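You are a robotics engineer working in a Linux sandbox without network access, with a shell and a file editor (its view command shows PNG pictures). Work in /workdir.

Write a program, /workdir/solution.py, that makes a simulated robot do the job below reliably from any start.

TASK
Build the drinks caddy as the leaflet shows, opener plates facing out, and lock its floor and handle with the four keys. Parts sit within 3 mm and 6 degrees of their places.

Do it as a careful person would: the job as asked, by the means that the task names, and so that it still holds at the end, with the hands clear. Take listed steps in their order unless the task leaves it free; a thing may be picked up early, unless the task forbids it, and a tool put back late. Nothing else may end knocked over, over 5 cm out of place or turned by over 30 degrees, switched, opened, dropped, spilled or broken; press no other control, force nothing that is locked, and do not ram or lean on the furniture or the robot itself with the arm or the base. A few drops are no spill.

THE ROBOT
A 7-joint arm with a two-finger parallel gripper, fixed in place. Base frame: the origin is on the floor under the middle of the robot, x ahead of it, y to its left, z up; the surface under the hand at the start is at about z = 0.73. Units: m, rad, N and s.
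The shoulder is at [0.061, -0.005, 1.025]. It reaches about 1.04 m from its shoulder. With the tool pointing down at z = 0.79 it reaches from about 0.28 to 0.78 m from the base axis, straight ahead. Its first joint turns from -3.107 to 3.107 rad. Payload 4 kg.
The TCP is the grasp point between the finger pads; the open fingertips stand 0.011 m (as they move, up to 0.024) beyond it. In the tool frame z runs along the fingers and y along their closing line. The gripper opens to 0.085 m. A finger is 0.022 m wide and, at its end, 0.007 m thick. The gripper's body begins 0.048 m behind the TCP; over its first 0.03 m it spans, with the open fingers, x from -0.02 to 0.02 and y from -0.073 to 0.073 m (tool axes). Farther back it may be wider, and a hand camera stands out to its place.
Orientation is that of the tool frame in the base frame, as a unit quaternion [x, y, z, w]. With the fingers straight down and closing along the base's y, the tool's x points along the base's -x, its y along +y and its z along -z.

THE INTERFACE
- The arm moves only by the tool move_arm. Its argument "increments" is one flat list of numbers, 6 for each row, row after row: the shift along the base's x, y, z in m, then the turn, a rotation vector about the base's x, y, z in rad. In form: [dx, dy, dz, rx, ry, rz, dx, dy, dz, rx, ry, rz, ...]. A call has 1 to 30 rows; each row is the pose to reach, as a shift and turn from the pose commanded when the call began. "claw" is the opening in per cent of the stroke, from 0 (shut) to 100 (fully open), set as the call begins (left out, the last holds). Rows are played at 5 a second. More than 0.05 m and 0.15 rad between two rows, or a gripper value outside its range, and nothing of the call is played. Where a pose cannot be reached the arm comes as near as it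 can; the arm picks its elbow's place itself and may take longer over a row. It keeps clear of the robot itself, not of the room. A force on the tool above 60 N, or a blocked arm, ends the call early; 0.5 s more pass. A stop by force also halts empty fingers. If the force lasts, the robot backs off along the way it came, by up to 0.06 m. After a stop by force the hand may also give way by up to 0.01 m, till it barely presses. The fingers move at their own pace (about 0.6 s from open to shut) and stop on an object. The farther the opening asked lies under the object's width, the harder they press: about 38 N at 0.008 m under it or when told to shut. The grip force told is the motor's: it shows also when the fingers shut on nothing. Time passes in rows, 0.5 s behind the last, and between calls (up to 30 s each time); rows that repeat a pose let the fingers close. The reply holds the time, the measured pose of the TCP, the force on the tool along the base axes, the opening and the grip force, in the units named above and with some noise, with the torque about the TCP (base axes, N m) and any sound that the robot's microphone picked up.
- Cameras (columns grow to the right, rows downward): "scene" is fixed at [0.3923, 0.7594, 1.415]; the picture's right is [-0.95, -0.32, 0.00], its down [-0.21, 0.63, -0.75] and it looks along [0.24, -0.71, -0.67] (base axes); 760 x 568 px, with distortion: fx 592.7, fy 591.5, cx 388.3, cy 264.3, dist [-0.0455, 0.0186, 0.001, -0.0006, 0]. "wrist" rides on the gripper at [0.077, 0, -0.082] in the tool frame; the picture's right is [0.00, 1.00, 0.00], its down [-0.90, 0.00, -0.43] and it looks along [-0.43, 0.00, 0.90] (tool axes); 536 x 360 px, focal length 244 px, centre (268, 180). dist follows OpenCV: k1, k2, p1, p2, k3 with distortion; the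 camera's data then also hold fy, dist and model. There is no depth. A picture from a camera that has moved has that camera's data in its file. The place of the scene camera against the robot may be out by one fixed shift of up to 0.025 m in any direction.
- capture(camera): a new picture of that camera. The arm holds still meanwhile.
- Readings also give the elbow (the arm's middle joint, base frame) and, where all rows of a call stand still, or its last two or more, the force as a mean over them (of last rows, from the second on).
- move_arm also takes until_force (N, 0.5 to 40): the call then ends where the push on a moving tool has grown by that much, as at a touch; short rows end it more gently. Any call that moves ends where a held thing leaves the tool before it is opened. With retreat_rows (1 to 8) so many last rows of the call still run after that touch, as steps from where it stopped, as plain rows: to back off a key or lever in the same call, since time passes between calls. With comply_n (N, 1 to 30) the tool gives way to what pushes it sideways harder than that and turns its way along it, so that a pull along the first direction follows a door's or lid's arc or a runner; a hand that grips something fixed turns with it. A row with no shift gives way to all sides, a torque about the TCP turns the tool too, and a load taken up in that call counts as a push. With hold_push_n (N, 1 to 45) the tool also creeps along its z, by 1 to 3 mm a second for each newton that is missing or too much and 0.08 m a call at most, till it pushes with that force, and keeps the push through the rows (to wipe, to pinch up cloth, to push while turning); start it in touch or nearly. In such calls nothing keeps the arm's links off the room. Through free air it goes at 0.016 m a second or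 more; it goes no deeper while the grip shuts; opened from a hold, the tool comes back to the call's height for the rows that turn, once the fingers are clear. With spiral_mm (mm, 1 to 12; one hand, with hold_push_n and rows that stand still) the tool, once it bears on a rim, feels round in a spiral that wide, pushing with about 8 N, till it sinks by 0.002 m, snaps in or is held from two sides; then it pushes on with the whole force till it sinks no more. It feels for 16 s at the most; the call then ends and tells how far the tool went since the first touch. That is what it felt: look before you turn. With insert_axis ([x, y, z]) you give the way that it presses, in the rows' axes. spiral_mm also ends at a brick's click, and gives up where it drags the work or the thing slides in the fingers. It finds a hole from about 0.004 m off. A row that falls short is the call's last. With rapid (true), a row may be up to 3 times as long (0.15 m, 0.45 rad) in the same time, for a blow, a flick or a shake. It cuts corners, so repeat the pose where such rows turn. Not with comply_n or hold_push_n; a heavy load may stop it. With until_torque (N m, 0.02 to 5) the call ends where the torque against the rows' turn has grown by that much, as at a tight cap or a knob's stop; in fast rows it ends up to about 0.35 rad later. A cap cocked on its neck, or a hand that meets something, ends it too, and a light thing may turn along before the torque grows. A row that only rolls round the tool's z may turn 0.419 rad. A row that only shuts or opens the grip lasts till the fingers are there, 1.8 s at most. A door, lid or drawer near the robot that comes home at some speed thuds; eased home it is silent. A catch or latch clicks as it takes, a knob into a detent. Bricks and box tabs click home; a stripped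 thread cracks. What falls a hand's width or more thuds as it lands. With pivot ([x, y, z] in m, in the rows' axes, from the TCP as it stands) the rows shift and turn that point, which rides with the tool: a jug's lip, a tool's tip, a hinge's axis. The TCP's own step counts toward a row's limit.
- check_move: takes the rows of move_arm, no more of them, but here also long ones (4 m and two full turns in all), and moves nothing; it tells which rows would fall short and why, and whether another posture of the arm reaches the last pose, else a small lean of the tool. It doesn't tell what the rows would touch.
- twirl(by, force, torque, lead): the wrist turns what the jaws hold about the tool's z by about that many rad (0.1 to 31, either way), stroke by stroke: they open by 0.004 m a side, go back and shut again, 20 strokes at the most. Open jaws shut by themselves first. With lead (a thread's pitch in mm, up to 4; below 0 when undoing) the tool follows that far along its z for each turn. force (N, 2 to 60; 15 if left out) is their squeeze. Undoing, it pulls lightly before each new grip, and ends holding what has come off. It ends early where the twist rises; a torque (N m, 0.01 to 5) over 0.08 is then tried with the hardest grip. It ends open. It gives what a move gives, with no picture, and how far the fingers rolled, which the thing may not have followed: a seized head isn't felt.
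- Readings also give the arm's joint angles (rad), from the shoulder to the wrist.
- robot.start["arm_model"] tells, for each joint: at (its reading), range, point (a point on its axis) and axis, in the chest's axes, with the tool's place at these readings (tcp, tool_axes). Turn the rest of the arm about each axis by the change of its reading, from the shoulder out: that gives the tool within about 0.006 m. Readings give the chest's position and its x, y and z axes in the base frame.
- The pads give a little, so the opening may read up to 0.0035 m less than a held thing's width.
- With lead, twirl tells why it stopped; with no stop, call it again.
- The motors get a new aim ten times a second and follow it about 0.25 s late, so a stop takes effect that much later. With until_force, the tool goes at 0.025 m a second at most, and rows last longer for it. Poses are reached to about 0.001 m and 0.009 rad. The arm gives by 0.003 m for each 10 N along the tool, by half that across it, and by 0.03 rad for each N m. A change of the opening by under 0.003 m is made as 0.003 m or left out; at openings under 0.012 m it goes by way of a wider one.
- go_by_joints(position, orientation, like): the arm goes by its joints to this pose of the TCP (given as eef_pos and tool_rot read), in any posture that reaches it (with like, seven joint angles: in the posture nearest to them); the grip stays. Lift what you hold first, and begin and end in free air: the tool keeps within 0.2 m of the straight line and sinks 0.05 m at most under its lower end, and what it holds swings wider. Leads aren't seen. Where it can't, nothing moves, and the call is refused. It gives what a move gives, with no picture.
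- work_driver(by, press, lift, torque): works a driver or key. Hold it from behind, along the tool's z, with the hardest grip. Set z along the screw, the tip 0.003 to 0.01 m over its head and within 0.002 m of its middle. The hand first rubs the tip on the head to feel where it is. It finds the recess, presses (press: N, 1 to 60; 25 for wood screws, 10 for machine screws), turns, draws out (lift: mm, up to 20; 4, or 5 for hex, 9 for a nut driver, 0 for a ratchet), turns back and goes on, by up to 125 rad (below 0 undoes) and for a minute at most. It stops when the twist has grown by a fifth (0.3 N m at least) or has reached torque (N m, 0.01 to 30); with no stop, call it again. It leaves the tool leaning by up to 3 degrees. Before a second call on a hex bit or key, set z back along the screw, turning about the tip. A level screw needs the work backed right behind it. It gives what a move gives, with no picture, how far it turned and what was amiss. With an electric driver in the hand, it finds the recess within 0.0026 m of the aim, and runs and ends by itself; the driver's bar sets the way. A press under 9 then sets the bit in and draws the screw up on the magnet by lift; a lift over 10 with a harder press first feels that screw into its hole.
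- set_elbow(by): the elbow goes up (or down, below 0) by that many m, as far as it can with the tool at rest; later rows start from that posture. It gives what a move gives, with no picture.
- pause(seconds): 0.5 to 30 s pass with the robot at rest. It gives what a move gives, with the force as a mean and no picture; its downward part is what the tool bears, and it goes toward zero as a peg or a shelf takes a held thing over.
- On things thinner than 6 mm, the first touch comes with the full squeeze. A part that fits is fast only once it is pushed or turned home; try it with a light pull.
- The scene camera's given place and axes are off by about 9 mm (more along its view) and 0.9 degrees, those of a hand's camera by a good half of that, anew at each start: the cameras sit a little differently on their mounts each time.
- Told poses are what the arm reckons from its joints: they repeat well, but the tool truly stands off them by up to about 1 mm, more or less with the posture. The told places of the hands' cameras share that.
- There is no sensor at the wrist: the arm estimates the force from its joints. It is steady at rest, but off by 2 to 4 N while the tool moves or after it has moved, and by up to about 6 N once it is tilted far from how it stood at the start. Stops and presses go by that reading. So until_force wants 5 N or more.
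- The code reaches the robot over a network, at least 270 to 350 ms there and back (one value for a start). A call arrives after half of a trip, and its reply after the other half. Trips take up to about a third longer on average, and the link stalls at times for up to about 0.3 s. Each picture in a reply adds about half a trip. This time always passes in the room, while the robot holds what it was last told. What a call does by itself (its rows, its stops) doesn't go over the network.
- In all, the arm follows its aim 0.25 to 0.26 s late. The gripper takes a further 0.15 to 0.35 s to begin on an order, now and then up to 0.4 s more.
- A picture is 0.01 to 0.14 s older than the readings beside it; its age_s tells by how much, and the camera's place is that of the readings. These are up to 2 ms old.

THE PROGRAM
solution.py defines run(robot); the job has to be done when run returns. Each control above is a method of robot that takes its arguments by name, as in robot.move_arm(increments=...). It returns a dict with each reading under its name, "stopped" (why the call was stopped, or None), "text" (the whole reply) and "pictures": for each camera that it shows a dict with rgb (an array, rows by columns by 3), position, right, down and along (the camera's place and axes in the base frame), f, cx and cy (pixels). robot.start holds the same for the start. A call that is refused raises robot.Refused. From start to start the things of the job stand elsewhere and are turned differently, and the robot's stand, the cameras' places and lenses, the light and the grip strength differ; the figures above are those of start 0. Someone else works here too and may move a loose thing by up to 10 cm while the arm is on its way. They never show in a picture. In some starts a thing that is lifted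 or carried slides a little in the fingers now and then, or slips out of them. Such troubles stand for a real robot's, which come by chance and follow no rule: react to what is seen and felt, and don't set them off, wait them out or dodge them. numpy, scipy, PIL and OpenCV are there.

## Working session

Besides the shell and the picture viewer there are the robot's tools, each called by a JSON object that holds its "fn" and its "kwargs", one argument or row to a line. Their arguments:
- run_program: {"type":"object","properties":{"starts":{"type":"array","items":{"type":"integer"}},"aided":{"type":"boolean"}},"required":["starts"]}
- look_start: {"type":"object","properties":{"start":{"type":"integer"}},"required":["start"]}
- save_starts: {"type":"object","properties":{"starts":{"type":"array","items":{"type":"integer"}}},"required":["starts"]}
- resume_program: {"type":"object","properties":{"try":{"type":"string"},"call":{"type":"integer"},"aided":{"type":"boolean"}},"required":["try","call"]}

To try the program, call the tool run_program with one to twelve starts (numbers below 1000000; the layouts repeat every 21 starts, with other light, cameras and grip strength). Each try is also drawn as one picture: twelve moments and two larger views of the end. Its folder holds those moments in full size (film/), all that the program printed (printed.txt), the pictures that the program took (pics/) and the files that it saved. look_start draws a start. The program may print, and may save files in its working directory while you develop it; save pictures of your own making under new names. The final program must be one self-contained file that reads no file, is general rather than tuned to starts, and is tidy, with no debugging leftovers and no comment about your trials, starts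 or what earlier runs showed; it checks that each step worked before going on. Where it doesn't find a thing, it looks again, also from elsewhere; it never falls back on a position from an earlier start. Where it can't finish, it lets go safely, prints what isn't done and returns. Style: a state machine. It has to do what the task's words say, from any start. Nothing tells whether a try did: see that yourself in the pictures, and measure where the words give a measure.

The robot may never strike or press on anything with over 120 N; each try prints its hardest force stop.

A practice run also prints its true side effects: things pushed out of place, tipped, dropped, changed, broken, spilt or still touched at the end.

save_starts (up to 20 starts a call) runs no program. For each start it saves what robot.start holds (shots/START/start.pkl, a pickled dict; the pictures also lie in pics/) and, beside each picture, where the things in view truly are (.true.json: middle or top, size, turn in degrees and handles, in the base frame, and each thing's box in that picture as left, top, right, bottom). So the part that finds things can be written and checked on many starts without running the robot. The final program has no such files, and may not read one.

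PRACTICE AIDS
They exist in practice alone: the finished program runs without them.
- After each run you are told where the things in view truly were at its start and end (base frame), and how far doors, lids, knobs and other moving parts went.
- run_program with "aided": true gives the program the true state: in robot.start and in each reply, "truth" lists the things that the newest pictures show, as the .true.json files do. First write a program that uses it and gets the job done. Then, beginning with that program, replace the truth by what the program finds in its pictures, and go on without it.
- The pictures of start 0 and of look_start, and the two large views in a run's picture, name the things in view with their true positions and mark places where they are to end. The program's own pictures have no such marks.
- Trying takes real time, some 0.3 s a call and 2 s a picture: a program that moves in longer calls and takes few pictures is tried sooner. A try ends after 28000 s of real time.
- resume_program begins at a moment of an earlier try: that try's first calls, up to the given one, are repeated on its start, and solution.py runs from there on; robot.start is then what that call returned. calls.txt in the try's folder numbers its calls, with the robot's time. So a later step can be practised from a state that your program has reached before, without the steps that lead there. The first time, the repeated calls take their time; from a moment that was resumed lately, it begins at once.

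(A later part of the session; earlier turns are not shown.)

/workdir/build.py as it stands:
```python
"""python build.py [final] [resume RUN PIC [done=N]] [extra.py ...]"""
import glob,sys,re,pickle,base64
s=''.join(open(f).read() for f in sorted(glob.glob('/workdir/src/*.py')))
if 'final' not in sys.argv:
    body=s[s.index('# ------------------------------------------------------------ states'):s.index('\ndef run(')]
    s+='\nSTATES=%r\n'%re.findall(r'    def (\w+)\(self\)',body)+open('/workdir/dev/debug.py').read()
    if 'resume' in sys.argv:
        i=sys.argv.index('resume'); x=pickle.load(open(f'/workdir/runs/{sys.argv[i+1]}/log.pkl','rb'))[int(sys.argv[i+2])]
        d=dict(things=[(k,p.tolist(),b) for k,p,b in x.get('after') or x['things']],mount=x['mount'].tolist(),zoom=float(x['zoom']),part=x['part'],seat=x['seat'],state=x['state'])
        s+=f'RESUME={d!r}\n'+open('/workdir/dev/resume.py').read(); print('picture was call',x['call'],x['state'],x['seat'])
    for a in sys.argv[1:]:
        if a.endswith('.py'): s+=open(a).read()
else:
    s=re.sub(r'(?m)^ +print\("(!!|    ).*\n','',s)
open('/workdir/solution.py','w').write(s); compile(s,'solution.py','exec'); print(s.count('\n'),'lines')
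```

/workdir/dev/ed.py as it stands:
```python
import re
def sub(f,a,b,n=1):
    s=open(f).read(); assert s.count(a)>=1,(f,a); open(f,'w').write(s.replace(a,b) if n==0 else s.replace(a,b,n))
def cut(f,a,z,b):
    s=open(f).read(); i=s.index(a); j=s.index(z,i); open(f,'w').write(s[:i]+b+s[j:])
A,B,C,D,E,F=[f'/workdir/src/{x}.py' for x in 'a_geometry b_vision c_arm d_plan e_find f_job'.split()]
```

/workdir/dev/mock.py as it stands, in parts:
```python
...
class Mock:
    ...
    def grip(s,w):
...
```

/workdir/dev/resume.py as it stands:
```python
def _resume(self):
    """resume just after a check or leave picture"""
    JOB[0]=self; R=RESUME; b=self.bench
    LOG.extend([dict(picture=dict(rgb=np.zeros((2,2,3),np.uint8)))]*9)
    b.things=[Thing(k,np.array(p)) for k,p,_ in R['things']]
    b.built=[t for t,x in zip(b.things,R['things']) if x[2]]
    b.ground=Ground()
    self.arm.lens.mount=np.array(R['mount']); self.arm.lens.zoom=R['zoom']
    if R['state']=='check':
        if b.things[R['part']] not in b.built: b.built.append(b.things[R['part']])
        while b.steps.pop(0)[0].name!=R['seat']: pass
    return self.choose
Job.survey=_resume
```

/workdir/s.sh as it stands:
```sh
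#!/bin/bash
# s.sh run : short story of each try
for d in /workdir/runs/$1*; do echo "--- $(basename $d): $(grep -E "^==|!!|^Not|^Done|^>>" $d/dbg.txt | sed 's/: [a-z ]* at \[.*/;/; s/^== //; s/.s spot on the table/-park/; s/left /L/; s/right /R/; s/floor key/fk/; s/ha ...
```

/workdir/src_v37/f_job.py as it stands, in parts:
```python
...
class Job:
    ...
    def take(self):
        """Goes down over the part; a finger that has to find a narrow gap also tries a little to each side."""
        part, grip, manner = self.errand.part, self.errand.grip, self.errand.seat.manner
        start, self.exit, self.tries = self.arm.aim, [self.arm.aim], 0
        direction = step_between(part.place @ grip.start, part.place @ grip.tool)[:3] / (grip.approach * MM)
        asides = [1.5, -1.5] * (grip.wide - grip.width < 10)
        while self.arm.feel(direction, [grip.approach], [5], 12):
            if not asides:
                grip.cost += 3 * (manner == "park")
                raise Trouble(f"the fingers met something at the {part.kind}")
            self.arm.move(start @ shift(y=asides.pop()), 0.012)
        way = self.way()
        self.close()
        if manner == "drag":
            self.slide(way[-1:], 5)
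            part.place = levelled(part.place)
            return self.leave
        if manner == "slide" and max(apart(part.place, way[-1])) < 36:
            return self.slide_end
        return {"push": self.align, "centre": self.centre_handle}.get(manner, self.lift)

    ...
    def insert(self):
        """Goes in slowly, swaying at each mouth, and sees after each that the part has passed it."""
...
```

{"fn": "run_program", "kwargs": {
  "starts": [352,353,354,355,356,357,358,359,361,362,370,372]
}}

```text
start 352: the program ran to its end; ended at 796 s after 383 calls; force stops 0; side effects: none; picture: runs/037_start352/film.png
truly, at the start (base frame, m): caddy floor middle [0.52, 0.049, 0.742], turned -91.0 degrees; caddy end middle [0.592, 0.328, 0.844], turned 85.0 degrees; caddy side middle [0.596, 0.384, 0.774], turned -95.0 degrees; cross divider middle [0.601, 0.436, 0.762], turned -95.0 degrees; caddy end middle [0.576, -0.167, 0.844], turned -111.0 degrees; caddy side middle [0.556, -0.22, 0.774], turned -111.0 degrees; short divider middle [0.537, -0.268, 0.762], turned -111.0 degrees; caddy handle middle [0.637, 0.151, 0.739], turned 87.0 degrees; tusk key middle [0.413, 0.238, 0.751], turned 57.0 degrees; tusk key middle [0.452, -0.14, 0.751], turned -149.0 degrees; tusk key middle [0.397, -0.222, 0.751], turned 28.0 degrees; tusk key middle [0.413, -0.096, 0.751], turned -128.0 degrees; key block middle [0.368, 0.07, 0.742], turned -90.0 degrees; end rack middle [0.596, 0.38, 0.743], turned -95.0 degrees
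truly, at the end (base frame, m): caddy floor middle [0.521, 0.048, 0.742], turned -90.0 degrees; caddy end middle [0.521, 0.126, 0.836], turned 90.0 degrees; caddy side middle [0.45, 0.05, 0.79], turned 0.0 degrees; cross divider middle [0.522, 0.05, 0.802], turned -90.0 degrees; caddy end middle [0.521, -0.03, 0.836], turned -90.0 degrees; caddy side middle [0.593, 0.049, 0.79], turned 0.0 degrees; short divider middle [0.522, 0.05, 0.802], turned 0.0 degrees; caddy handle middle [0.521, 0.048, 0.911], turned -90.0 degrees; tusk key middle [0.522, 0.141, 0.753], turned 90.0 degrees; tusk key middle [0.521, -0.044, 0.919], turned -90.0 degrees; tusk key middle [0.521, 0.141, 0.919], turned 90.0 degrees; tusk key middle [0.521, -0.045, 0.753], turned -90.0 degrees; key block middle [0.368, 0.07, 0.742], turned -90.0 degrees; end rack middle [0.596, 0.38, 0.743], turned -95.0 degrees; caddy leaflet middle [0.793, -0.023, 0.863], turned -96.0 degrees
Done: the caddy is built and locked.

start 353: the program ran to its end; ended at 961 s after 458 calls; force stops 0; side effects: none; picture: runs/037_start353/film.png
truly, at the start (base frame, m): caddy floor middle [0.675, 0.098, 0.742], turned -86.0 degrees; caddy end middle [0.647, 0.326, 0.844], turned 89.0 degrees; caddy side middle [0.649, 0.382, 0.774], turned -91.0 degrees; cross divider middle [0.65, 0.434, 0.762], turned -91.0 degrees; caddy end middle [0.588, -0.107, 0.844], turned -79.0 degrees; caddy side middle [0.599, -0.162, 0.774], turned -79.0 degrees; short divider middle [0.608, -0.213, 0.762], turned -79.0 degrees; caddy handle middle [0.825, 0.166, 0.739], turned -91.0 degrees; tusk key middle [0.523, 0.279, 0.751], turned -172.0 degrees; tusk key middle [0.682, -0.05, 0.751], turned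 -90.0 degrees; tusk key middle [0.624, 0.257, 0.751], turned 10.0 degrees; tusk key middle [0.483, 0.182, 0.751], turned 18.0 degrees; board rack middle [0.598, -0.158, 0.743], turned -79.0 degrees; polishing cloth middle [0.63, -0.48, 0.751], its own corners [[0.542, -0.446, 0.739], [0.589, -0.489, 0.732], [0.592, -0.533, 0.755], [0.753, -0.393, 0.731]], 28% lying open; oil bottle middle [0.808, -0.43, 0.767], turned -90.0 degrees
truly, at the end (base frame, m): caddy floor middle [0.665, 0.096, 0.742], turned -84.0 degrees; caddy end middle [0.656, 0.173, 0.836], turned 96.0 degrees; caddy side middle [0.736, 0.105, 0.79], turned -174.0 degrees; cross divider middle [0.665, 0.097, 0.802], turned 96.0 degrees; caddy end middle [0.673, 0.018, 0.836], turned -84.0 degrees; caddy side middle [0.593, 0.089, 0.79], turned 6.0 degrees; short divider middle [0.665, 0.097, 0.802], turned 6.0 degrees; caddy handle middle [0.664, 0.095, 0.911], turned -84.0 degrees; tusk key middle [0.655, 0.188, 0.753], turned -84.0 degrees; tusk key middle [0.654, 0.188, 0.919], turned 96.0 degrees; end rack middle [0.648, 0.378, 0.743], turned -92.0 degrees; key block middle [0.518, 0.12, 0.742], turned -90.0 degrees
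Done: the caddy is built and locked.

start 354: the program ran to its end; ended at 774 s after 368 calls; force stops 0; side effects: none; picture: runs/037_start354/film.png
truly, at the start (base frame, m): caddy floor middle [0.513, 0.27, 0.742], turned -90.0 degrees; caddy end middle [0.421, 0.506, 0.844], turned 66.0 degrees; caddy side middle [0.443, 0.557, 0.774], turned -114.0 degrees; cross divider middle [0.464, 0.605, 0.762], turned -114.0 degrees; caddy end middle [0.59, 0.073, 0.844], turned -102.0 degrees; caddy side middle [0.578, 0.018, 0.774], turned -102.0 degrees; short divider middle [0.567, -0.032, 0.762], turned -102.0 degrees; caddy handle middle [0.677, 0.397, 0.739], turned -96.0 degrees; tusk key middle [0.358, 0.424, 0.751], turned 10.0 degrees; tusk key middle [0.409, 0.265, 0.751], turned -10.0 degrees; tusk key middle [0.608, 0.426, 0.751], turned -156.0 degrees; tusk key middle [0.372, -0.014, 0.751], turned 70.0 degrees; key block middle [0.368, 0.27, 0.742], turned -90.0 degrees; end rack middle [0.441, 0.554, 0.743], turned -114.0 degrees
truly, at the end (base frame, m): caddy floor middle [0.516, 0.269, 0.742], turned -91.0 degrees; caddy end middle [0.517, 0.347, 0.836], turned 89.0 degrees; caddy side middle [0.444, 0.271, 0.79], turned -1.0 degrees; cross divider middle [0.516, 0.27, 0.802], turned -91.0 degrees; caddy end middle [0.514, 0.192, 0.836], turned -91.0 degrees; caddy side middle [0.588, 0.268, 0.79], turned -1.0 degrees; caddy handle middle [0.515, 0.269, 0.911], turned -91.0 degrees; tusk key middle [0.517, 0.362, 0.753], turned 89.0 degrees; tusk key middle [0.516, 0.362, 0.919], turned -91.0 degrees; end rack middle [0.441, 0.554, 0.743], turned -114.0 degrees; key block middle [0.368, 0.27, 0.742], turned -90.0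 degrees
Done: the caddy is built and locked.

start 355: the program ran to its end; ended at 1214 s after 646 calls; force stops 0; side effects: none; picture: runs/037_start355/film.png
truly, at the start (base frame, m): caddy floor middle [0.522, 0.128, 0.742], turned -91.0 degrees; caddy end middle [0.451, 0.309, 0.844], turned 77.0 degrees; caddy side middle [0.463, 0.364, 0.774], turned -103.0 degrees; cross divider middle [0.475, 0.415, 0.762], turned -103.0 degrees; caddy end middle [0.601, -0.133, 0.844], turned -85.0 degrees; caddy side middle [0.606, -0.189, 0.774], turned -85.0 degrees; short divider middle [0.611, -0.241, 0.762], turned -85.0 degrees; caddy handle middle [0.648, 0.037, 0.739], turned 92.0 degrees; tusk key middle [0.573, 0.276, 0.751], turned 129.0 degrees; tusk key middle [0.475, -0.153, 0.751], turned 13.0 degrees; tusk key middle [0.56, -0.067, 0.751], turned -13.0 degrees; tusk key middle [0.482, -0.056, 0.751], turned 53.0 degrees; key block middle [0.368, 0.12, 0.742], turned -90.0 degrees; board rack middle [0.606, -0.185, 0.743], turned -85.0 degrees; caddy leaflet middle [0.802, 0.208, 0.863], turned -84.0 degrees
truly, at the end (base frame, m): caddy floor middle [0.528, 0.125, 0.742], turned -93.0 degrees; caddy end middle [0.533, 0.203, 0.836], turned 86.0 degrees; caddy side middle [0.6, 0.122, 0.79], turned -4.0 degrees; cross divider middle [0.528, 0.126, 0.802], turned -94.0 degrees; caddy end middle [0.523, 0.048, 0.836], turned -94.0 degrees; caddy side middle [0.456, 0.131, 0.79], turned -4.0 degrees; short divider middle [0.529, 0.126, 0.802], turned -4.0 degrees; caddy handle middle [0.528, 0.126, 0.911], turned 86.0 degrees; tusk key middle [0.534, 0.217, 0.753], turned -94.0 degrees; tusk key middle [0.534, 0.218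, 0.919], turned 86.0 degrees; tusk key middle [0.522, 0.032, 0.753], turned -94.0 degrees; tusk key middle [0.499, -0.066, 0.736], turned 34.0 degrees; board rack middle [0.606, -0.185, 0.743], turned -85.0 degrees; key block middle [0.368, 0.12, 0.742], turned -90.0 degrees
Not done, because can't multiply sequence by non-int of type 'numpy.bool'. Still to be put in: right handle key.

start 356: the program ran to its end; ended at 923 s after 457 calls; force stops 0; side effects: none; picture: runs/037_start356/film.png
truly, at the start (base frame, m): caddy floor middle [0.594, 0.133, 0.742], turned -84.0 degrees; caddy end middle [0.67, 0.338, 0.844], turned 106.0 degrees; caddy side middle [0.654, 0.391, 0.774], turned -74.0 degrees; cross divider middle [0.64, 0.441, 0.762], turned -74.0 degrees; caddy end middle [0.527, -0.122, 0.844], turned -83.0 degrees; caddy side middle [0.533, -0.177, 0.774], turned -83.0 degrees; short divider middle [0.539, -0.229, 0.762], turned -83.0 degrees; caddy handle middle [0.741, 0.161, 0.739], turned -82.0 degrees; tusk key middle [0.516, 0.316, 0.751], turned 103.0 degrees; tusk key middle [0.52, -0.034, 0.751], turned 43.0 degrees; tusk key middle [0.468, 0.357, 0.751], turned -170.0 degrees; tusk key middle [0.466, -0.044, 0.751], turned 3.0 degrees; key block middle [0.468, 0.12, 0.742], turned -90.0 degrees; board rack middle [0.533, -0.173, 0.743], turned -83.0 degrees
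truly, at the end (base frame, m): caddy floor middle [0.592, 0.133, 0.742], turned -82.0 degrees; caddy end middle [0.581, 0.211, 0.836], turned 98.0 degrees; caddy side middle [0.663, 0.144, 0.79], turned 8.0 degrees; cross divider middle [0.592, 0.135, 0.802], turned -83.0 degrees; caddy end middle [0.602, 0.056, 0.836], turned -83.0 degrees; caddy side middle [0.521, 0.125, 0.79], turned 8.0 degrees; short divider middle [0.592, 0.134, 0.802], turned 8.0 degrees; caddy handle middle [0.592, 0.133, 0.911], turned -82.0 degrees; tusk key middle [0.58, 0.225, 0.753], turned 98.0 degrees; tusk key middle [0.58, 0.225, 0.919], turned -82.0 degrees; tusk key middle [0.605, 0.042, 0.919], turned -83.0 degrees; end rack middle [0.655, 0.388, 0.743], turned -74.0 degrees; key block middle [0.468, 0.12, 0.742], turned -90.0 degrees
Done: the caddy is built and locked.

start 357: the program ran to its end; ended at 1166 s after 531 calls; force stops 0; side effects: none; picture: runs/037_start357/film.png
truly, at the start (base frame, m): caddy floor middle [0.659, 0.154, 0.742], turned -105.0 degrees; caddy end middle [0.59, 0.358, 0.844], turned 53.0 degrees; caddy side middle [0.623, 0.402, 0.774], turned -127.0 degrees; cross divider middle [0.655, 0.444, 0.762], turned -127.0 degrees; caddy end middle [0.674, -0.133, 0.844], turned -115.0 degrees; caddy side middle [0.65, -0.184, 0.774], turned -115.0 degrees; short divider middle [0.628, -0.231, 0.762], turned -115.0 degrees; caddy handle middle [0.804, 0.083, 0.739], turned 84.0 degrees; tusk key middle [0.539, -0.084, 0.751], turned 93.0 degrees; tusk key middle [0.518, -0.002, 0.751], turned 122.0 degrees; tusk key middle [0.727, -0.038, 0.751], turned -85.0 degrees; tusk key middle [0.614, -0.018, 0.751], turned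 36.0 degrees; key block middle [0.518, 0.12, 0.742], turned -90.0 degrees; end rack middle [0.621, 0.399, 0.743], turned -127.0 degrees; board rack middle [0.652, -0.18, 0.743], turned -115.0 degrees
truly, at the end (base frame, m): caddy floor middle [0.624, 0.151, 0.742], turned -92.0 degrees; caddy end middle [0.627, 0.23, 0.836], turned 88.0 degrees; caddy side middle [0.696, 0.15, 0.79], turned -2.0 degrees; cross divider middle [0.624, 0.152, 0.802], turned -92.0 degrees; caddy end middle [0.621, 0.074, 0.836], turned -92.0 degrees; caddy side middle [0.552, 0.155, 0.79], turned -2.0 degrees; short divider middle [0.624, 0.152, 0.802], turned -2.0 degrees; caddy handle middle [0.624, 0.153, 0.911], turned 88.0 degrees; tusk key middle [0.62, 0.06, 0.919], turned 88.0 degrees; tusk key middle [0.628, 0.244, 0.753], turned -92.0 degrees; tusk key middle [0.627, 0.245, 0.919], turned 88.0 degrees; end rack middle [0.621, 0.399, 0.743], turned -127.0 degrees; key block middle [0.518, 0.12, 0.742], turned -90.0 degrees; caddy leaflet middle [0.966, 0.191, 0.863], turned -92.0 degrees
Done: the caddy is built and locked.

start 358: the program ran to its end; ended at 1072 s after 539 calls; force stops 0; side effects: none; picture: runs/037_start358/film.png
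truly, at the start (base frame, m): caddy floor middle [0.56, 0.07, 0.742], turned -102.0 degrees; caddy end middle [0.49, 0.378, 0.844], turned 89.0 degrees; caddy side middle [0.491, 0.434, 0.774], turned -91.0 degrees; cross divider middle [0.493, 0.486, 0.762], turned -91.0 degrees; caddy end middle [0.614, -0.125, 0.844], turned -93.0 degrees; caddy side middle [0.611, -0.181, 0.774], turned -93.0 degrees; short divider middle [0.608, -0.233, 0.762], turned -93.0 degrees; caddy handle middle [0.643, 0.368, 0.739], turned -80.0 degrees; tusk key middle [0.44, 0.31, 0.751], turned 69.0 degrees; tusk key middle [0.375, 0.329, 0.751], turned 132.0 degrees; tusk key middle [0.424, 0.031, 0.751], turned 42.0 degrees; tusk key middle [0.349, -0.051, 0.751], turned 24.0 degrees; key block middle [0.368, 0.12, 0.742], turned -90.0 degrees; end rack middle [0.491, 0.43, 0.743], turned -91.0 degrees
truly, at the end (base frame, m): caddy floor middle [0.564, 0.067, 0.742], turned -103.0 degrees; caddy end middle [0.581, 0.144, 0.836], turned 77.0 degrees; caddy side middle [0.494, 0.084, 0.79], turned -13.0 degrees; cross divider middle [0.564, 0.069, 0.802], turned -102.0 degrees; caddy end middle [0.547, -0.008, 0.836], turned -103.0 degrees; caddy side middle [0.634, 0.053, 0.79], turned -13.0 degrees; short divider middle [0.564, 0.068, 0.802], turned -12.0 degrees; caddy handle middle [0.563, 0.068, 0.911], turned -103.0 degrees; tusk key middle [0.544, -0.023, 0.753], turned 77.0 degrees; tusk key middle [0.424, 0.031, 0.751], turned 42.0 degrees; tusk key middle [0.381, 0.009, 0.736], turned 169.0 degrees; key block middle [0.368, 0.12, 0.742], turned -90.0 degrees; board rack middle [0.611, -0.177, 0.743], turned -93.0 degrees
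Not done, because can't multiply sequence by non-int of type 'numpy.bool'. Still to be put in: left handle key, right handle key.

start 359: the program ran to its end; ended at 967 s after 460 calls; force stops 0; side effects: none; picture: runs/037_start359/film.png
truly, at the start (base frame, m): caddy floor middle [0.609, 0.081, 0.742], turned -81.0 degrees; caddy end middle [0.615, 0.319, 0.844], turned 65.0 degrees; caddy side middle [0.638, 0.37, 0.774], turned -115.0 degrees; cross divider middle [0.66, 0.417, 0.762], turned -115.0 degrees; caddy end middle [0.714, -0.186, 0.844], turned -104.0 degrees; caddy side middle [0.7, -0.24, 0.774], turned -104.0 degrees; short divider middle [0.687, -0.29, 0.762], turned -104.0 degrees; caddy handle middle [0.747, 0.075, 0.739], turned -89.0 degrees; tusk key middle [0.624, -0.114, 0.751], turned 67.0 degrees; tusk key middle [0.666, 0.242, 0.751], turned -67.0 degrees; tusk key middle [0.503, -0.144, 0.751], turned 119.0 degrees; tusk key middle [0.528, 0.239, 0.751], turned -164.0 degrees; board rack middle [0.701, -0.236, 0.743], turned -104.0 degrees; polishing cloth middle [0.58, -0.53, 0.751], its own corners [[0.493, -0.496, 0.739], [0.539, -0.539, 0.732], [0.542, -0.583, 0.755], [0.703, -0.443, 0.731]], 28% lying open; key block middle [0.468, 0.07, 0.742], turned -90.0 degrees; oil bottle middle [0.758, -0.48, 0.767], turned -90.0 degrees
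truly, at the end (base frame, m): caddy floor middle [0.608, 0.078, 0.742], turned -82.0 degrees; caddy end middle [0.597, 0.156, 0.836], turned 98.0 degrees; caddy side middle [0.68, 0.087, 0.79], turned -172.0 degrees; cross divider middle [0.609, 0.077, 0.802], turned 98.0 degrees; caddy end middle [0.62, 0.001, 0.836], turned -82.0 degrees; caddy side middle [0.538, 0.066, 0.79], turned -172.0 degrees; caddy handle middle [0.609, 0.078, 0.911], turned 98.0 degrees; tusk key middle [0.595, 0.17, 0.919], turned 98.0 degrees; tusk key middle [0.595, 0.17, 0.753], turned -82.0 degrees; end rack middle [0.636, 0.366, 0.743], turned -115.0 degrees; key block middle [0.468, 0.07, 0.742], turned -90.0 degrees; caddy leaflet middle [0.885, 0.115, 0.863], turned -91.0 degrees
Done: the caddy is built and locked.

start 361: the program ran to its end; ended at 842 s after 415 calls; force stops 0; side effects: none; picture: runs/037_start361/film.png
truly, at the start (base frame, m): caddy floor middle [0.557, 0.245, 0.742], turned -90.0 degrees; caddy end middle [0.564, 0.441, 0.844], turned 84.0 degrees; caddy side middle [0.57, 0.497, 0.774], turned -96.0 degrees; cross divider middle [0.576, 0.549, 0.762], turned -96.0 degrees; caddy end middle [0.577, -0.023, 0.844], turned -87.0 degrees; caddy side middle [0.58, -0.079, 0.774], turned -87.0 degrees; short divider middle [0.583, -0.131, 0.762], turned -87.0 degrees; caddy handle middle [0.69, 0.212, 0.739], turned -81.0 degrees; tusk key middle [0.431, 0.413, 0.751], turned 130.0 degrees; tusk key middle [0.564, 0.039, 0.751], turned -167.0 degrees; tusk key middle [0.383, 0.047, 0.751], turned -106.0 degrees; tusk key middle [0.472, 0.07, 0.751], turned 2.0 degrees; key block middle [0.418, 0.22, 0.742], turned -90.0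 degrees; end rack middle [0.57, 0.493, 0.743], turned -96.0 degrees
truly, at the end (base frame, m): caddy floor middle [0.558, 0.242, 0.742], turned -91.0 degrees; caddy end middle [0.559, 0.32, 0.836], turned 89.0 degrees; caddy side middle [0.63, 0.242, 0.79], turned 179.0 degrees; cross divider middle [0.558, 0.242, 0.802], turned -91.0 degrees; caddy end middle [0.557, 0.164, 0.836], turned -91.0 degrees; caddy side middle [0.486, 0.244, 0.79], turned -1.0 degrees; short divider middle [0.558, 0.242, 0.802], turned -1.0 degrees; caddy handle middle [0.557, 0.242, 0.911], turned -91.0 degrees; tusk key middle [0.559, 0.334, 0.753], turned 89.0 degrees; tusk key middle [0.556, 0.149, 0.919], turned 89.0 degrees; tusk key middle [0.559, 0.335, 0.919], turned 89.0 degrees; end rack middle [0.569, 0.492, 0.743], turned -96.0 degrees; key block middle [0.418, 0.22, 0.742], turned -90.0 degrees; caddy leaflet middle [0.874, 0.269, 0.863], turned -79.0 degrees
Done: the caddy is built and locked.

start 362: the program ran to its end; ended at 936 s after 448 calls; force stops 0; side effects: none; picture: runs/037_start362/film.png
truly, at the start (base frame, m): caddy floor middle [0.613, 0.22, 0.742], turned -90.0 degrees; caddy end middle [0.602, 0.458, 0.844], turned 126.0 degrees; caddy side middle [0.569, 0.503, 0.774], turned -54.0 degrees; cross divider middle [0.538, 0.545, 0.762], turned -54.0 degrees; caddy end middle [0.537, 0.022, 0.844], turned -95.0 degrees; caddy side middle [0.533, -0.034, 0.774], turned -95.0 degrees; short divider middle [0.529, -0.085, 0.762], turned -95.0 degrees; caddy handle middle [0.731, 0.208, 0.739], turned 89.0 degrees; tusk key middle [0.761, 0.374, 0.751], turned -41.0 degrees; tusk key middle [0.581, 0.363, 0.751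], turned 11.0 degrees; tusk key middle [0.505, 0.169, 0.751], turned 149.0 degrees; tusk key middle [0.618, -0.132, 0.751], turned -92.0 degrees; board rack middle [0.533, -0.03, 0.743], turned -95.0 degrees; key block middle [0.468, 0.22, 0.742], turned -90.0 degrees
truly, at the end (base frame, m): caddy floor middle [0.613, 0.218, 0.742], turned -81.0 degrees; caddy end middle [0.6, 0.296, 0.836], turned 99.0 degrees; caddy side middle [0.684, 0.231, 0.79], turned 9.0 degrees; cross divider middle [0.612, 0.219, 0.802], turned -81.0 degrees; caddy end middle [0.624, 0.141, 0.836], turned -81.0 degrees; caddy side middle [0.541, 0.208, 0.79], turned 9.0 degrees; short divider middle [0.612, 0.219, 0.802], turned 9.0 degrees; caddy handle middle [0.612, 0.218, 0.911], turned 99.0 degrees; tusk key middle [0.626, 0.127, 0.919], turned 99.0 degrees; tusk key middle [0.599, 0.31, 0.753], turned 99.0 degrees; tusk key middle [0.597, 0.31, 0.919], turned 99.0 degrees; end rack middle [0.571, 0.5, 0.743], turned -54.0 degrees; key block middle [0.468, 0.22, 0.742], turned -90.0 degrees
Done: the caddy is built and locked.

start 370: the program ran to its end; ended at 845 s after 405 calls; force stops 0; side effects: none; picture: runs/037_start370/film.png
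truly, at the start (base frame, m): caddy floor middle [0.574, 0.062, 0.742], turned -95.0 degrees; caddy end middle [0.587, 0.237, 0.844], turned 97.0 degrees; caddy side middle [0.579, 0.293, 0.774], turned -83.0 degrees; cross divider middle [0.573, 0.344, 0.762], turned -83.0 degrees; caddy end middle [0.661, -0.186, 0.844], turned -103.0 degrees; caddy side middle [0.648, -0.24, 0.774], turned -103.0 degrees; short divider middle [0.637, -0.291, 0.762], turned -103.0 degrees; caddy handle middle [0.703, 0.032, 0.739], turned -87.0 degrees; tusk key middle [0.455, -0.136, 0.751], turned 150.0 degrees; tusk key middle [0.547, -0.114, 0.751], turned 33.0 degrees; tusk key middle [0.386, 0.195, 0.751], turned -123.0 degrees; tusk key middle [0.425, 0.262, 0.751], turned 34.0 degrees; key block middle [0.418, 0.07, 0.742], turned -90.0 degrees; board rack middle [0.649, -0.237, 0.743], turned -103.0 degrees
truly, at the end (base frame, m): caddy floor middle [0.578, 0.06, 0.742], turned -96.0 degrees; caddy end middle [0.586, 0.138, 0.836], turned 84.0 degrees; caddy side middle [0.65, 0.054, 0.79], turned -6.0 degrees; cross divider middle [0.578, 0.062, 0.802], turned -96.0 degrees; caddy end middle [0.57, -0.017, 0.836], turned -96.0 degrees; caddy side middle [0.507, 0.069, 0.79], turned -6.0 degrees; short divider middle [0.578, 0.062, 0.802], turned -6.0 degrees; caddy handle middle [0.578, 0.061, 0.911], turned 84.0 degrees; tusk key middle [0.587, 0.153, 0.919], turned -96.0 degrees; tusk key middle [0.587, 0.152, 0.753], turned 84.0 degrees; end rack middle [0.58, 0.289, 0.743], turned -83.0 degrees; key block middle [0.418, 0.07, 0.742], turned -90.0 degrees; caddy leaflet middle [0.879, 0.066, 0.863], turned -85.0 degrees
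Done: the caddy is built and locked.

start 372: the program ran to its end; ended at 949 s after 445 calls; force stops 0; side effects: none; picture: runs/037_start372/film.png
truly, at the start (base frame, m): caddy floor middle [0.56, 0.316, 0.742], turned -89.0 degrees; caddy end middle [0.512, 0.513, 0.844], turned 110.0 degrees; caddy side middle [0.494, 0.566, 0.774], turned -70.0 degrees; cross divider middle [0.476, 0.615, 0.762], turned -70.0 degrees; caddy end middle [0.557, 0.039, 0.844], turned -112.0 degrees; caddy side middle [0.536, -0.013, 0.774], turned -112.0 degrees; short divider middle [0.517, -0.061, 0.762], turned -112.0 degrees; caddy handle middle [0.691, 0.248, 0.739], turned -86.0 degrees; tusk key middle [0.428, 0.105, 0.751], turned 58.0 degrees; tusk key middle [0.579, 0.131, 0.751], turned -110.0 degrees; tusk key middle [0.538, 0.172, 0.751], turned -162.0 degrees; tusk key middle [0.399, 0.384, 0.751], turned -63.0 degrees
truly, at the end (base frame, m): caddy floor middle [0.531, 0.268, 0.742], turned -90.0 degrees; caddy end middle [0.531, 0.346, 0.836], turned 90.0 degrees; caddy side middle [0.459, 0.269, 0.79], turned 180.0 degrees; cross divider middle [0.531, 0.269, 0.802], turned -90.0 degrees; caddy end middle [0.531, 0.19, 0.836], turned -90.0 degrees; caddy side middle [0.603, 0.269, 0.79], turned 0.0 degrees; short divider middle [0.531, 0.269, 0.802], turned 0.0 degrees; caddy handle middle [0.531, 0.268, 0.911], turned -90.0 degrees; tusk key middle [0.531, 0.175, 0.919], turned 90.0 degrees; tusk key middle [0.531, 0.36, 0.919], turned -90.0 degrees; tusk key middle [0.532, 0.361, 0.753], turned -90.0 degrees; end rack middle [0.495, 0.562, 0.743], turned -70.0 degrees; key block middle [0.418, 0.27, 0.742], turned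 -90.0 degrees; caddy leaflet middle [0.848, 0.32, 0.863], turned -84.0 degrees
Done: the caddy is built and locked.
```

```bash
cd /workdir && python - <<'EOF'
import sys; sys.path.insert(0,'dev')
from ed import *
sub(F,'asides = [1.5, -1.5] * (grip.wide - grip.width < 10)','asides = [1.5, -1.5] if grip.wide - grip.width < 10 else []')
EOF
./s.sh 037 700; cat dev/force.py; grep -c "read_plates" runs/037*/dbg.txt | tr '\n' ' '; for r in runs/037*; do grep "plate " $r/dbg.txt | tr -s ' ' | tr '\n' ';' | cut -c1-150; echo; done
```

```text
--- 037_start352: handle-park; key-park; Lend; Rend; Lfk; Rfk; far side; near side; cross; short; h1; handle; Lhk; Rhk; Done: caddy is built and locked. 
--- 037_start353: handle-park;  2 key-park; floor's site; Lend; Rend; Lfk; Rfk; far side; near side; cross; short; h1; handle; hm; Lhk; key-park; Rhk; Done: caddy is built and locked. 
--- 037_start354: key-park; Lend; Rend; Lfk; Rfk; far side; near side; cross; short; h1; handle; Lhk; Rhk; Done: caddy is built and locked. 
--- 037_start355: handle-park; key-park; Lend; key-park; Rend; Lfk; Rfk; far side; near side; cross;  2 !! retry cross keeps sliding in fingers short; h1; handle; Lhk; Rhk; !! carry : arm did not get to its pose (stopped in row 1: held thing Lthe tool; commanded pose is now measured one) key-park; !! CRASH Traceback (most recent call last): key-park; !! CRASH Traceback (most recent call last): key-park; !! CRASH Traceback (most recent call last): key-park; !! CRASH Traceback (most recent call last): key-park; !! CRASH Traceback (most recent call last): key-park; !! CRASH Traceback (most recent call last): key-park; !! CRASH Traceback (most recent call last): key-park; !! CRASH Traceback (most recent call last
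--- 037_start356: key-park; Lend; Rend; Lfk; Rfk; handle-park; far side; near side; cross; !! lift : arm did not get to its pose (stopped in row 3: held thing Lthe tool; commanded pose is now measured one) cross; short; h1; !! approach : handle is not where it was h1; handle; Lhk; hm; Rhk; Done: caddy is built and locked. 
--- 037_start357: handle-park; !! approach : handle is not where it was key-park; floor's site; Lend; Rend; Lfk; Rfk; far side; near side; cross;  4 !! retry cross does not go in short; h1; handle; hm; Lhk;  3 !! retry key keeps sliding in fingers Rhk; Done: caddy is built and locked. 
--- 037_start358: Lend; Rend; Lfk; Rfk; far side; near side; cross; short; h1; handle; hm; Lhk; !! carry : arm did not get to its pose (stopped in row 5: held thing Lthe tool; commanded pose is now measured one) key-park; !! CRASH Traceback (most recent call last): key-park; !! CRASH Traceback (most recent call last): key-park; !! CRASH Traceback (most recent call last): key-park; !! CRASH Traceback (most recent call last): key-park; !! CRASH Traceback (most recent call last): key-park; !! CRASH Traceback (most recent call last): key-park; !! CRASH Traceback (most recent call last): key-park; !! CRASH Traceback (most recent call last): key-park; !! CRASH Traceback (most recent call last): Not done, because ca
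--- 037_start359: handle-park;  2 key-park; Lend; Rend; Lfk; Rfk; far side; near side; cross; short; h1; !! carry : arm did not get to its pose (stopped in row 6: held thing Lthe tool; commanded pose is now measured one) h1; handle; hm; Lhk; Rhk; Done: caddy is built and locked. 
--- 037_start361:  2 key-park; Lend; Rend; Lfk; Rfk; far side; near side; cross; !! retry cross does not go in !! retry cross keeps sliding in fingers short; h1; handle; Lhk; Rhk; Done: caddy is built and locked. 
--- 037_start362: handle-park; !! approach : handle is not where it was  2 key-park; floor's site; Lend; Rend; Lfk; Rfk; far side; near side; cross; short; h1; handle; Lhk; key-park; Rhk; Done: caddy is built and locked. 
--- 037_start370: handle-park; key-park; Lend; Rend; Lfk; Rfk; far side; near side; !! retry side keeps sliding in fingers cross; short; h1; handle; Lhk; Rhk; Done: caddy is built and locked. 
--- 037_start372:  3 key-park; floor's site; Lend; Rend; Lfk; key-park; Rfk; far side; near side; cross; short; h1; handle; hm; Lhk; Rhk; Done: caddy is built and locked. 

# ---- practice only: drop parts on purpose
import random
CHANCE={'end':0.45,'side':0.45,'cross divider':0.5,'short divider':0.5,'handle':0.4}
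_sg=Spy.__getattr__
def _forced(s,n):
    f=_sg(s,n)
    if n!='move_arm': return f
    def g(**k):
        j=JOB[0]; D=s.__dict__
        if 'rng' not in D: D['rng']=random.Random(repr(s.start['joint angles'])); D['seen']=set(); D['when']=None
        if j is not None and j.bench.steps and j.bench.steps[0][0].manner=='push' and j.hold is None: print('>> practice over'); raise SystemExit
        if j is not None and j.hold is not None and j.dbg in('lift','carry') and j.errand.seat.manner!='park':
            if j.errand.seat.name not in D['seen']:
                D['seen'].add(j.errand.seat.name)
                D['when']=s.t+D['rng'].uniform(1,7) if D['rng'].random()<CHANCE.get(j.errand.part.kind,0) else None
            rows=len(k['increments'])//6
            if D['when'] is not None and D['when']<=s.t+0.4+0.2*rows:
                f(increments=k['increments'][:6*int(np.clip((D['when']-s.t-0.4)/0.2,1,rows))]); D['when']=None
                f(increments=[0.]*6,claw=(j.errand.grip.width+8)/0.852); print('!! DROPPED',j.errand.part.kind)
                return dict(f(increments=[0.]*6,claw=0),stopped='dropped')
        else: D['when']=None
        return f(**k)
    return g
Spy.__getattr__=_forced
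_rec=Job.recover
def _recover(self):
    t=str(self.last_trouble); self.same=getattr(self,'same',0)+1 if t==getattr(self,'prev',None) and 'dropped' not in t else 0; self.prev=t
    if self.same>=1 and ('no way' in t or 'seen' in t) or self.same>=2: print('>> stuck:',t); raise SystemExit
    return _rec(self)
Job.recover=_recover
runs/037_start352/dbg.txt:1 runs/037_start353/dbg.txt:1 runs/037_start354/dbg.txt:1 runs/037_start355/dbg.txt:10 runs/037_start356/dbg.txt:3 runs/037_start357/dbg.txt:2 runs/037_start358/dbg.txt:10 runs/037_start359/dbg.txt:2 runs/037_start361/dbg.txt:1 runs/037_start362/dbg.txt:2 runs/037_start370/dbg.txt:1 runs/037_start372/dbg.txt:1  plate 4; plate 2;

 plate 4; plate 4;

 plate 2; plate 1; plate 2;

 plate 3; plate 3;

 plate 4; plate 2;

 plate 4; plate 4; plate 3; plate 3;

 plate 3; plate 2;

 plate 4; plate 1; plate 2;

 plate 4; plate 2;

 plate 3; plate 3; plate 2; plate 3;

 plate 4; plate 1; plate 2;

 plate 1; plate 2; plate 0; plate 1; plate 2;
```

```bash
cd /workdir && awk '/^== cross divider/{f=1} /^== short/{f=0} f' runs/037_start357/dbg.txt | tr -s ' ' | sed 's/\[ /[/g; s/ R\[[^]]*\]//; s/ T\[[^]]*\]//; s/ el[0-9.]* q.*\] / /; s/ -\?0\. / 0 /g' | grep -v "refit_hold\|picture" | cut -c1-150 | sed -n 8,75p
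```

```text
 take
 [239] 498s move 8 [0. 0 -40. 0 0. 0.] u12 -> [0.6638, 0.437, 0.7884] F[0.1, -1.4, -0.3] w23.7 
 [240] 499s move 1 [0. 0 0. 0 0. 0.] c0 -> [0.6638, 0.437, 0.789] F[0.9, -1.3, -1.0] w6.0 
 lift
 [241] 501s move 3 [0. 0 35. 0 0. 0.] -> [0.6631, 0.4373, 0.8239] F[-0.1, -0.3, -1.1] w6.0 
 carry
 [242] 503s move 8 [-43.13 -43.43 210.37 -0.05 0.06 0.03] -> [0.6199, 0.3938, 1.0346] F[-1.4, -1.7, 0.8] w6.0 
 [243] 506s move 9 [23.67 -243.39 -0.06 0.23 -0.08 34.53] -> [0.6445, 0.151, 1.0345] F[0.4, 1.2, -1.1] w6.0 
 slid? 0.94 0.94 [-0.08 -0.04 0.08 0 -0.01 0.02]
 [245] 509s move 5 [-0.1 -0.25 -139.95 -0.1 -0.01 0 ] -> [0.6443, 0.1505, 0.8938] F[0.0, -1.1, 0.8] w6.0 
 align
 slid? 0.95 0.95 [-0.05 -0.01 0.06 0.01 -0.01 0 ]
 refit floor x7 score 0.85 n608 off [-0.18 0.72 0.63 0.01 0 0.23]
 [247] 511s move 1 [-0.76 -0.17 -13.74 -0.1 0.02 0.22] -> [0.6432, 0.1505, 0.8805] F[0.7, -1.1, 0.7] w6.0 
 [248] 512s move 1 [0.06 -0.38 0 -0. 0 0. ] -> [0.6434, 0.1503, 0.8804] F[0.6, -1.1, 0.5] w6.0 
 slid? 0.97 0.97 [-0.03 0 0.05 0.01 -0.01 -0.02]
 refit floor x7 score 0.83 n636 off [-0.14 0.32 0.21 0.01 -0.01 0.07]
 [250] 514s move 1 [-0.35 -0.22 0.1 0 0. 0 ] -> [0.6434, 0.1486, 0.8802] F[-0.4, -0.8, 1.2] w6.0 
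 insert
 [251] 520s move 30 [-0.67 1.99 -6.17 0 0. 0 ] u15 -> [0.6423, 0.1519, 0.8751] F[0.8, -0.9, -0.7] w6.0 
 [252] 527s move 30 [0.72 -2.13 -9.07 0.07 0.06 0 ] u15 -> [0.6438, 0.149, 0.8656] F[-0.5, -2.4, 2.0] w6.0 
 slid? 0.94 0.96 [0.37 0.03 0.52 0.01 -1.52 -0.01]
 gone [14.38 14.67] of 11.5
 [254] 535s move 30 [1.02 -1.58 -14.66 0.07 0.03 0 ] u15 -> [0.6442, 0.1488, 0.8532] F[1.1, 0.2, 3.6] w6.0 
 [255] 542s move 30 [-1.22 1.71 -2.88 0 0. 0 ] u15 -> [0.6437, 0.1495, 0.8504] F[2.5, -1.9, 4.0] w6.0 
 [256] 543s move 1 [0. 0 -1.5 0 0. 0 ] u15 -> [0.6441, 0.1493, 0.8496] F[2.2, -1.8, 6.0] w6.0 
 slid? 0.96 0.96 [-0.07 0.01 0.04 0 -0.01 0.02]
 gone [31.02 30.69] of 30.5
 [258] 545s move 8 [0. 0 -21. 0 0. 0.] u15 -> [0.6449, 0.1494, 0.8459] F[0.4, -0.6, 0.4] w6.0 stopped in row 5: the force on the tool changed by as mu
 gone [34.09 35.71] of 45.5
!! retry the cross divider does not go in
 [259] 547s move 5 [-1.77 0.04 34.57 0.14 0.69 -0.02] -> [0.6421, 0.1491, 0.8791] F[4.2, -1.7, -3.7] w6.0 
 [260] 548s move 1 [0.31 0.1 0.41 0.04 -0.04 -0.01] -> [0.6419, 0.1494, 0.8796] F[3.7, -1.9, -3.8] w6.0 
 align
 slid? 0.95 0.97 [-1. -0.02 -1.62 0 0.11 -0.07]
 refit floor x7 score 0.92 n647 off [0.38 2.54 0.81 0.01 0 -0.18]
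 [262] 550s move 1 [-1.9 1.07 0.48 0 0. 0 ] -> [0.6412, 0.1503, 0.8803] F[4.2, -2.7, -1.0] w6.0 
 insert
 [263] 557s move 30 [-0.66 1.99 -6.17 0 0. 0 ] u15 -> [0.6402, 0.1527, 0.874] F[1.9, -3.4, -0.8] w6.0 
 [264] 564s move 30 [0.69 -2.07 -8.71 -0.02 -0.08 -0.01] u15 -> [0.6399, 0.1506, 0.8658] F[0.8, -1.5, 1.3] w6.0 
 slid? 0.95 0.95 [-0.08 0.01 0.06 0 -0.02 -0.01]
 gone [15.46 13.82] of 11.5
 [266] 571s move 30 [1.53 -1.76 -14.69 -0.02 -0.15 -0.01] u15 -> [0.6398, 0.1494, 0.8507] F[-1.9, 0.8, 0.5] w6.0 
 [267] 578s move 30 [-1.22 1.71 -2.88 0 0. 0 ] u15 -> [0.6398, 0.15, 0.8484] F[0.7, -1.2, 2.4] w6.0 
 [268] 579s move 1 [0.35 0.13 -1.6 0.01 -0.18 0 ] u15 -> [0.6399, 0.1503, 0.8482] F[0.4, -2.9, 5.2] w6.0 
 slid? 0.96 0.96 [-0.07 -0.02 0.05 0 -0.02 -0.03]
 gone [33.17 31.12] of 30.5
 [270] 582s move 8 [0.32 0.04 -21.49 -0.05 -0.18 -0.05] u15 -> [0.6404, 0.1503, 0.8454] F[-1.0, -3.0, 1.7] w6.0 stopped in row 4: the force on the too
 gone [35.56 35.28] of 45.5
!! retry the cross divider does not go in
 [271] 584s move 5 [0.56 0.14 35.17 -0.25 0.1 -0.19] -> [0.641, 0.1507, 0.8808] F[-0.4, -2.2, -2.9] w6.0 
 [272] 585s move 1 [-0.01 -0.08 -0.07 0.03 -0.01 0.11] -> [0.6411, 0.1507, 0.8807] F[-0.6, -2.3, -2.3] w6.0 
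 align
 slid? 0.95 0.95 [-0.1 0 0.01 0.01 -0.01 0.06]
 refit floor x7 score 0.80 n637 off [0.63 1.81 0.3 0.01 0 -0.16]
 [274] 587s move 1 [-1.62 -0.62 0.17 0 -0. 0 ] -> [0.6406, 0.1502, 0.8809] F[1.7, -2.1, -2.2] w6.0 
 insert
 [275] 594s move 30 [-0.66 1.99 -6.17 0 -0. 0 ] u15 -> [0.64, 0.1517, 0.8746] F[1.5, -2.4, -0.4] w6.0 
 [276] 600s move 30 [0.38 -1.91 -8.82 0.03 0.05 0.01] u15 -> [0.6395, 0.1498, 0.8665] F[-0.2, -0.5, 0.5] w6.0 
 slid? 0.96 0.96 [-0.03 0.03 0.01 0.01 -0.01 -0.02]
 gone [14.89 13.73] of 11.5
 [278] 608s move 30 [1.29 -1.66 -14.83 0.02 -0.06 0.01] u15 -> [0.6392, 0.149, 0.8507] F[-1.5, 0.5, 1.7] w6.0 
 [279] 615s move 30 [-0.68 1.5 -2.73 -0.01 -0.06 0 ] u15 -> [0.6396, 0.1499, 0.849] F[-0.6, -1.4, 4.5] w6.0 
 [280] 616s move 1 [0.04 0.03 -1.71 0 -0.06 -0.03] u15 -> [0.6397, 0.1501, 0.8487] F[-0.8, -1.8, 5.3] w6.0 
 slid? 0.96 0.96 [-0.04 -0.08 -0.01 -0.01 0 0.12]
 gone [32.29 31.1 ] of 30.5
 [282] 618s move 8 [0.01 -0.03 -21.57 0 -0.06 -0.03] u15 -> [0.64, 0.1499, 0.8462] F[-0.9, -1.2, 3.1] w6.0 stopped in row 4: the force on the tool cha
 gone [34.56 34.8 ] of 45.5
```

```bash
cd /workdir && sed -e "s/^CHANCE=.*/CHANCE={'end':0.2,'key':0.6,'side':0.15,'cross divider':0.2,'short divider':0.2,'handle':0.2}/" -e "/practice over/d" dev/force.py > dev/force3.py && python build.py dev/force3.py
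```

```text
2490 lines
```

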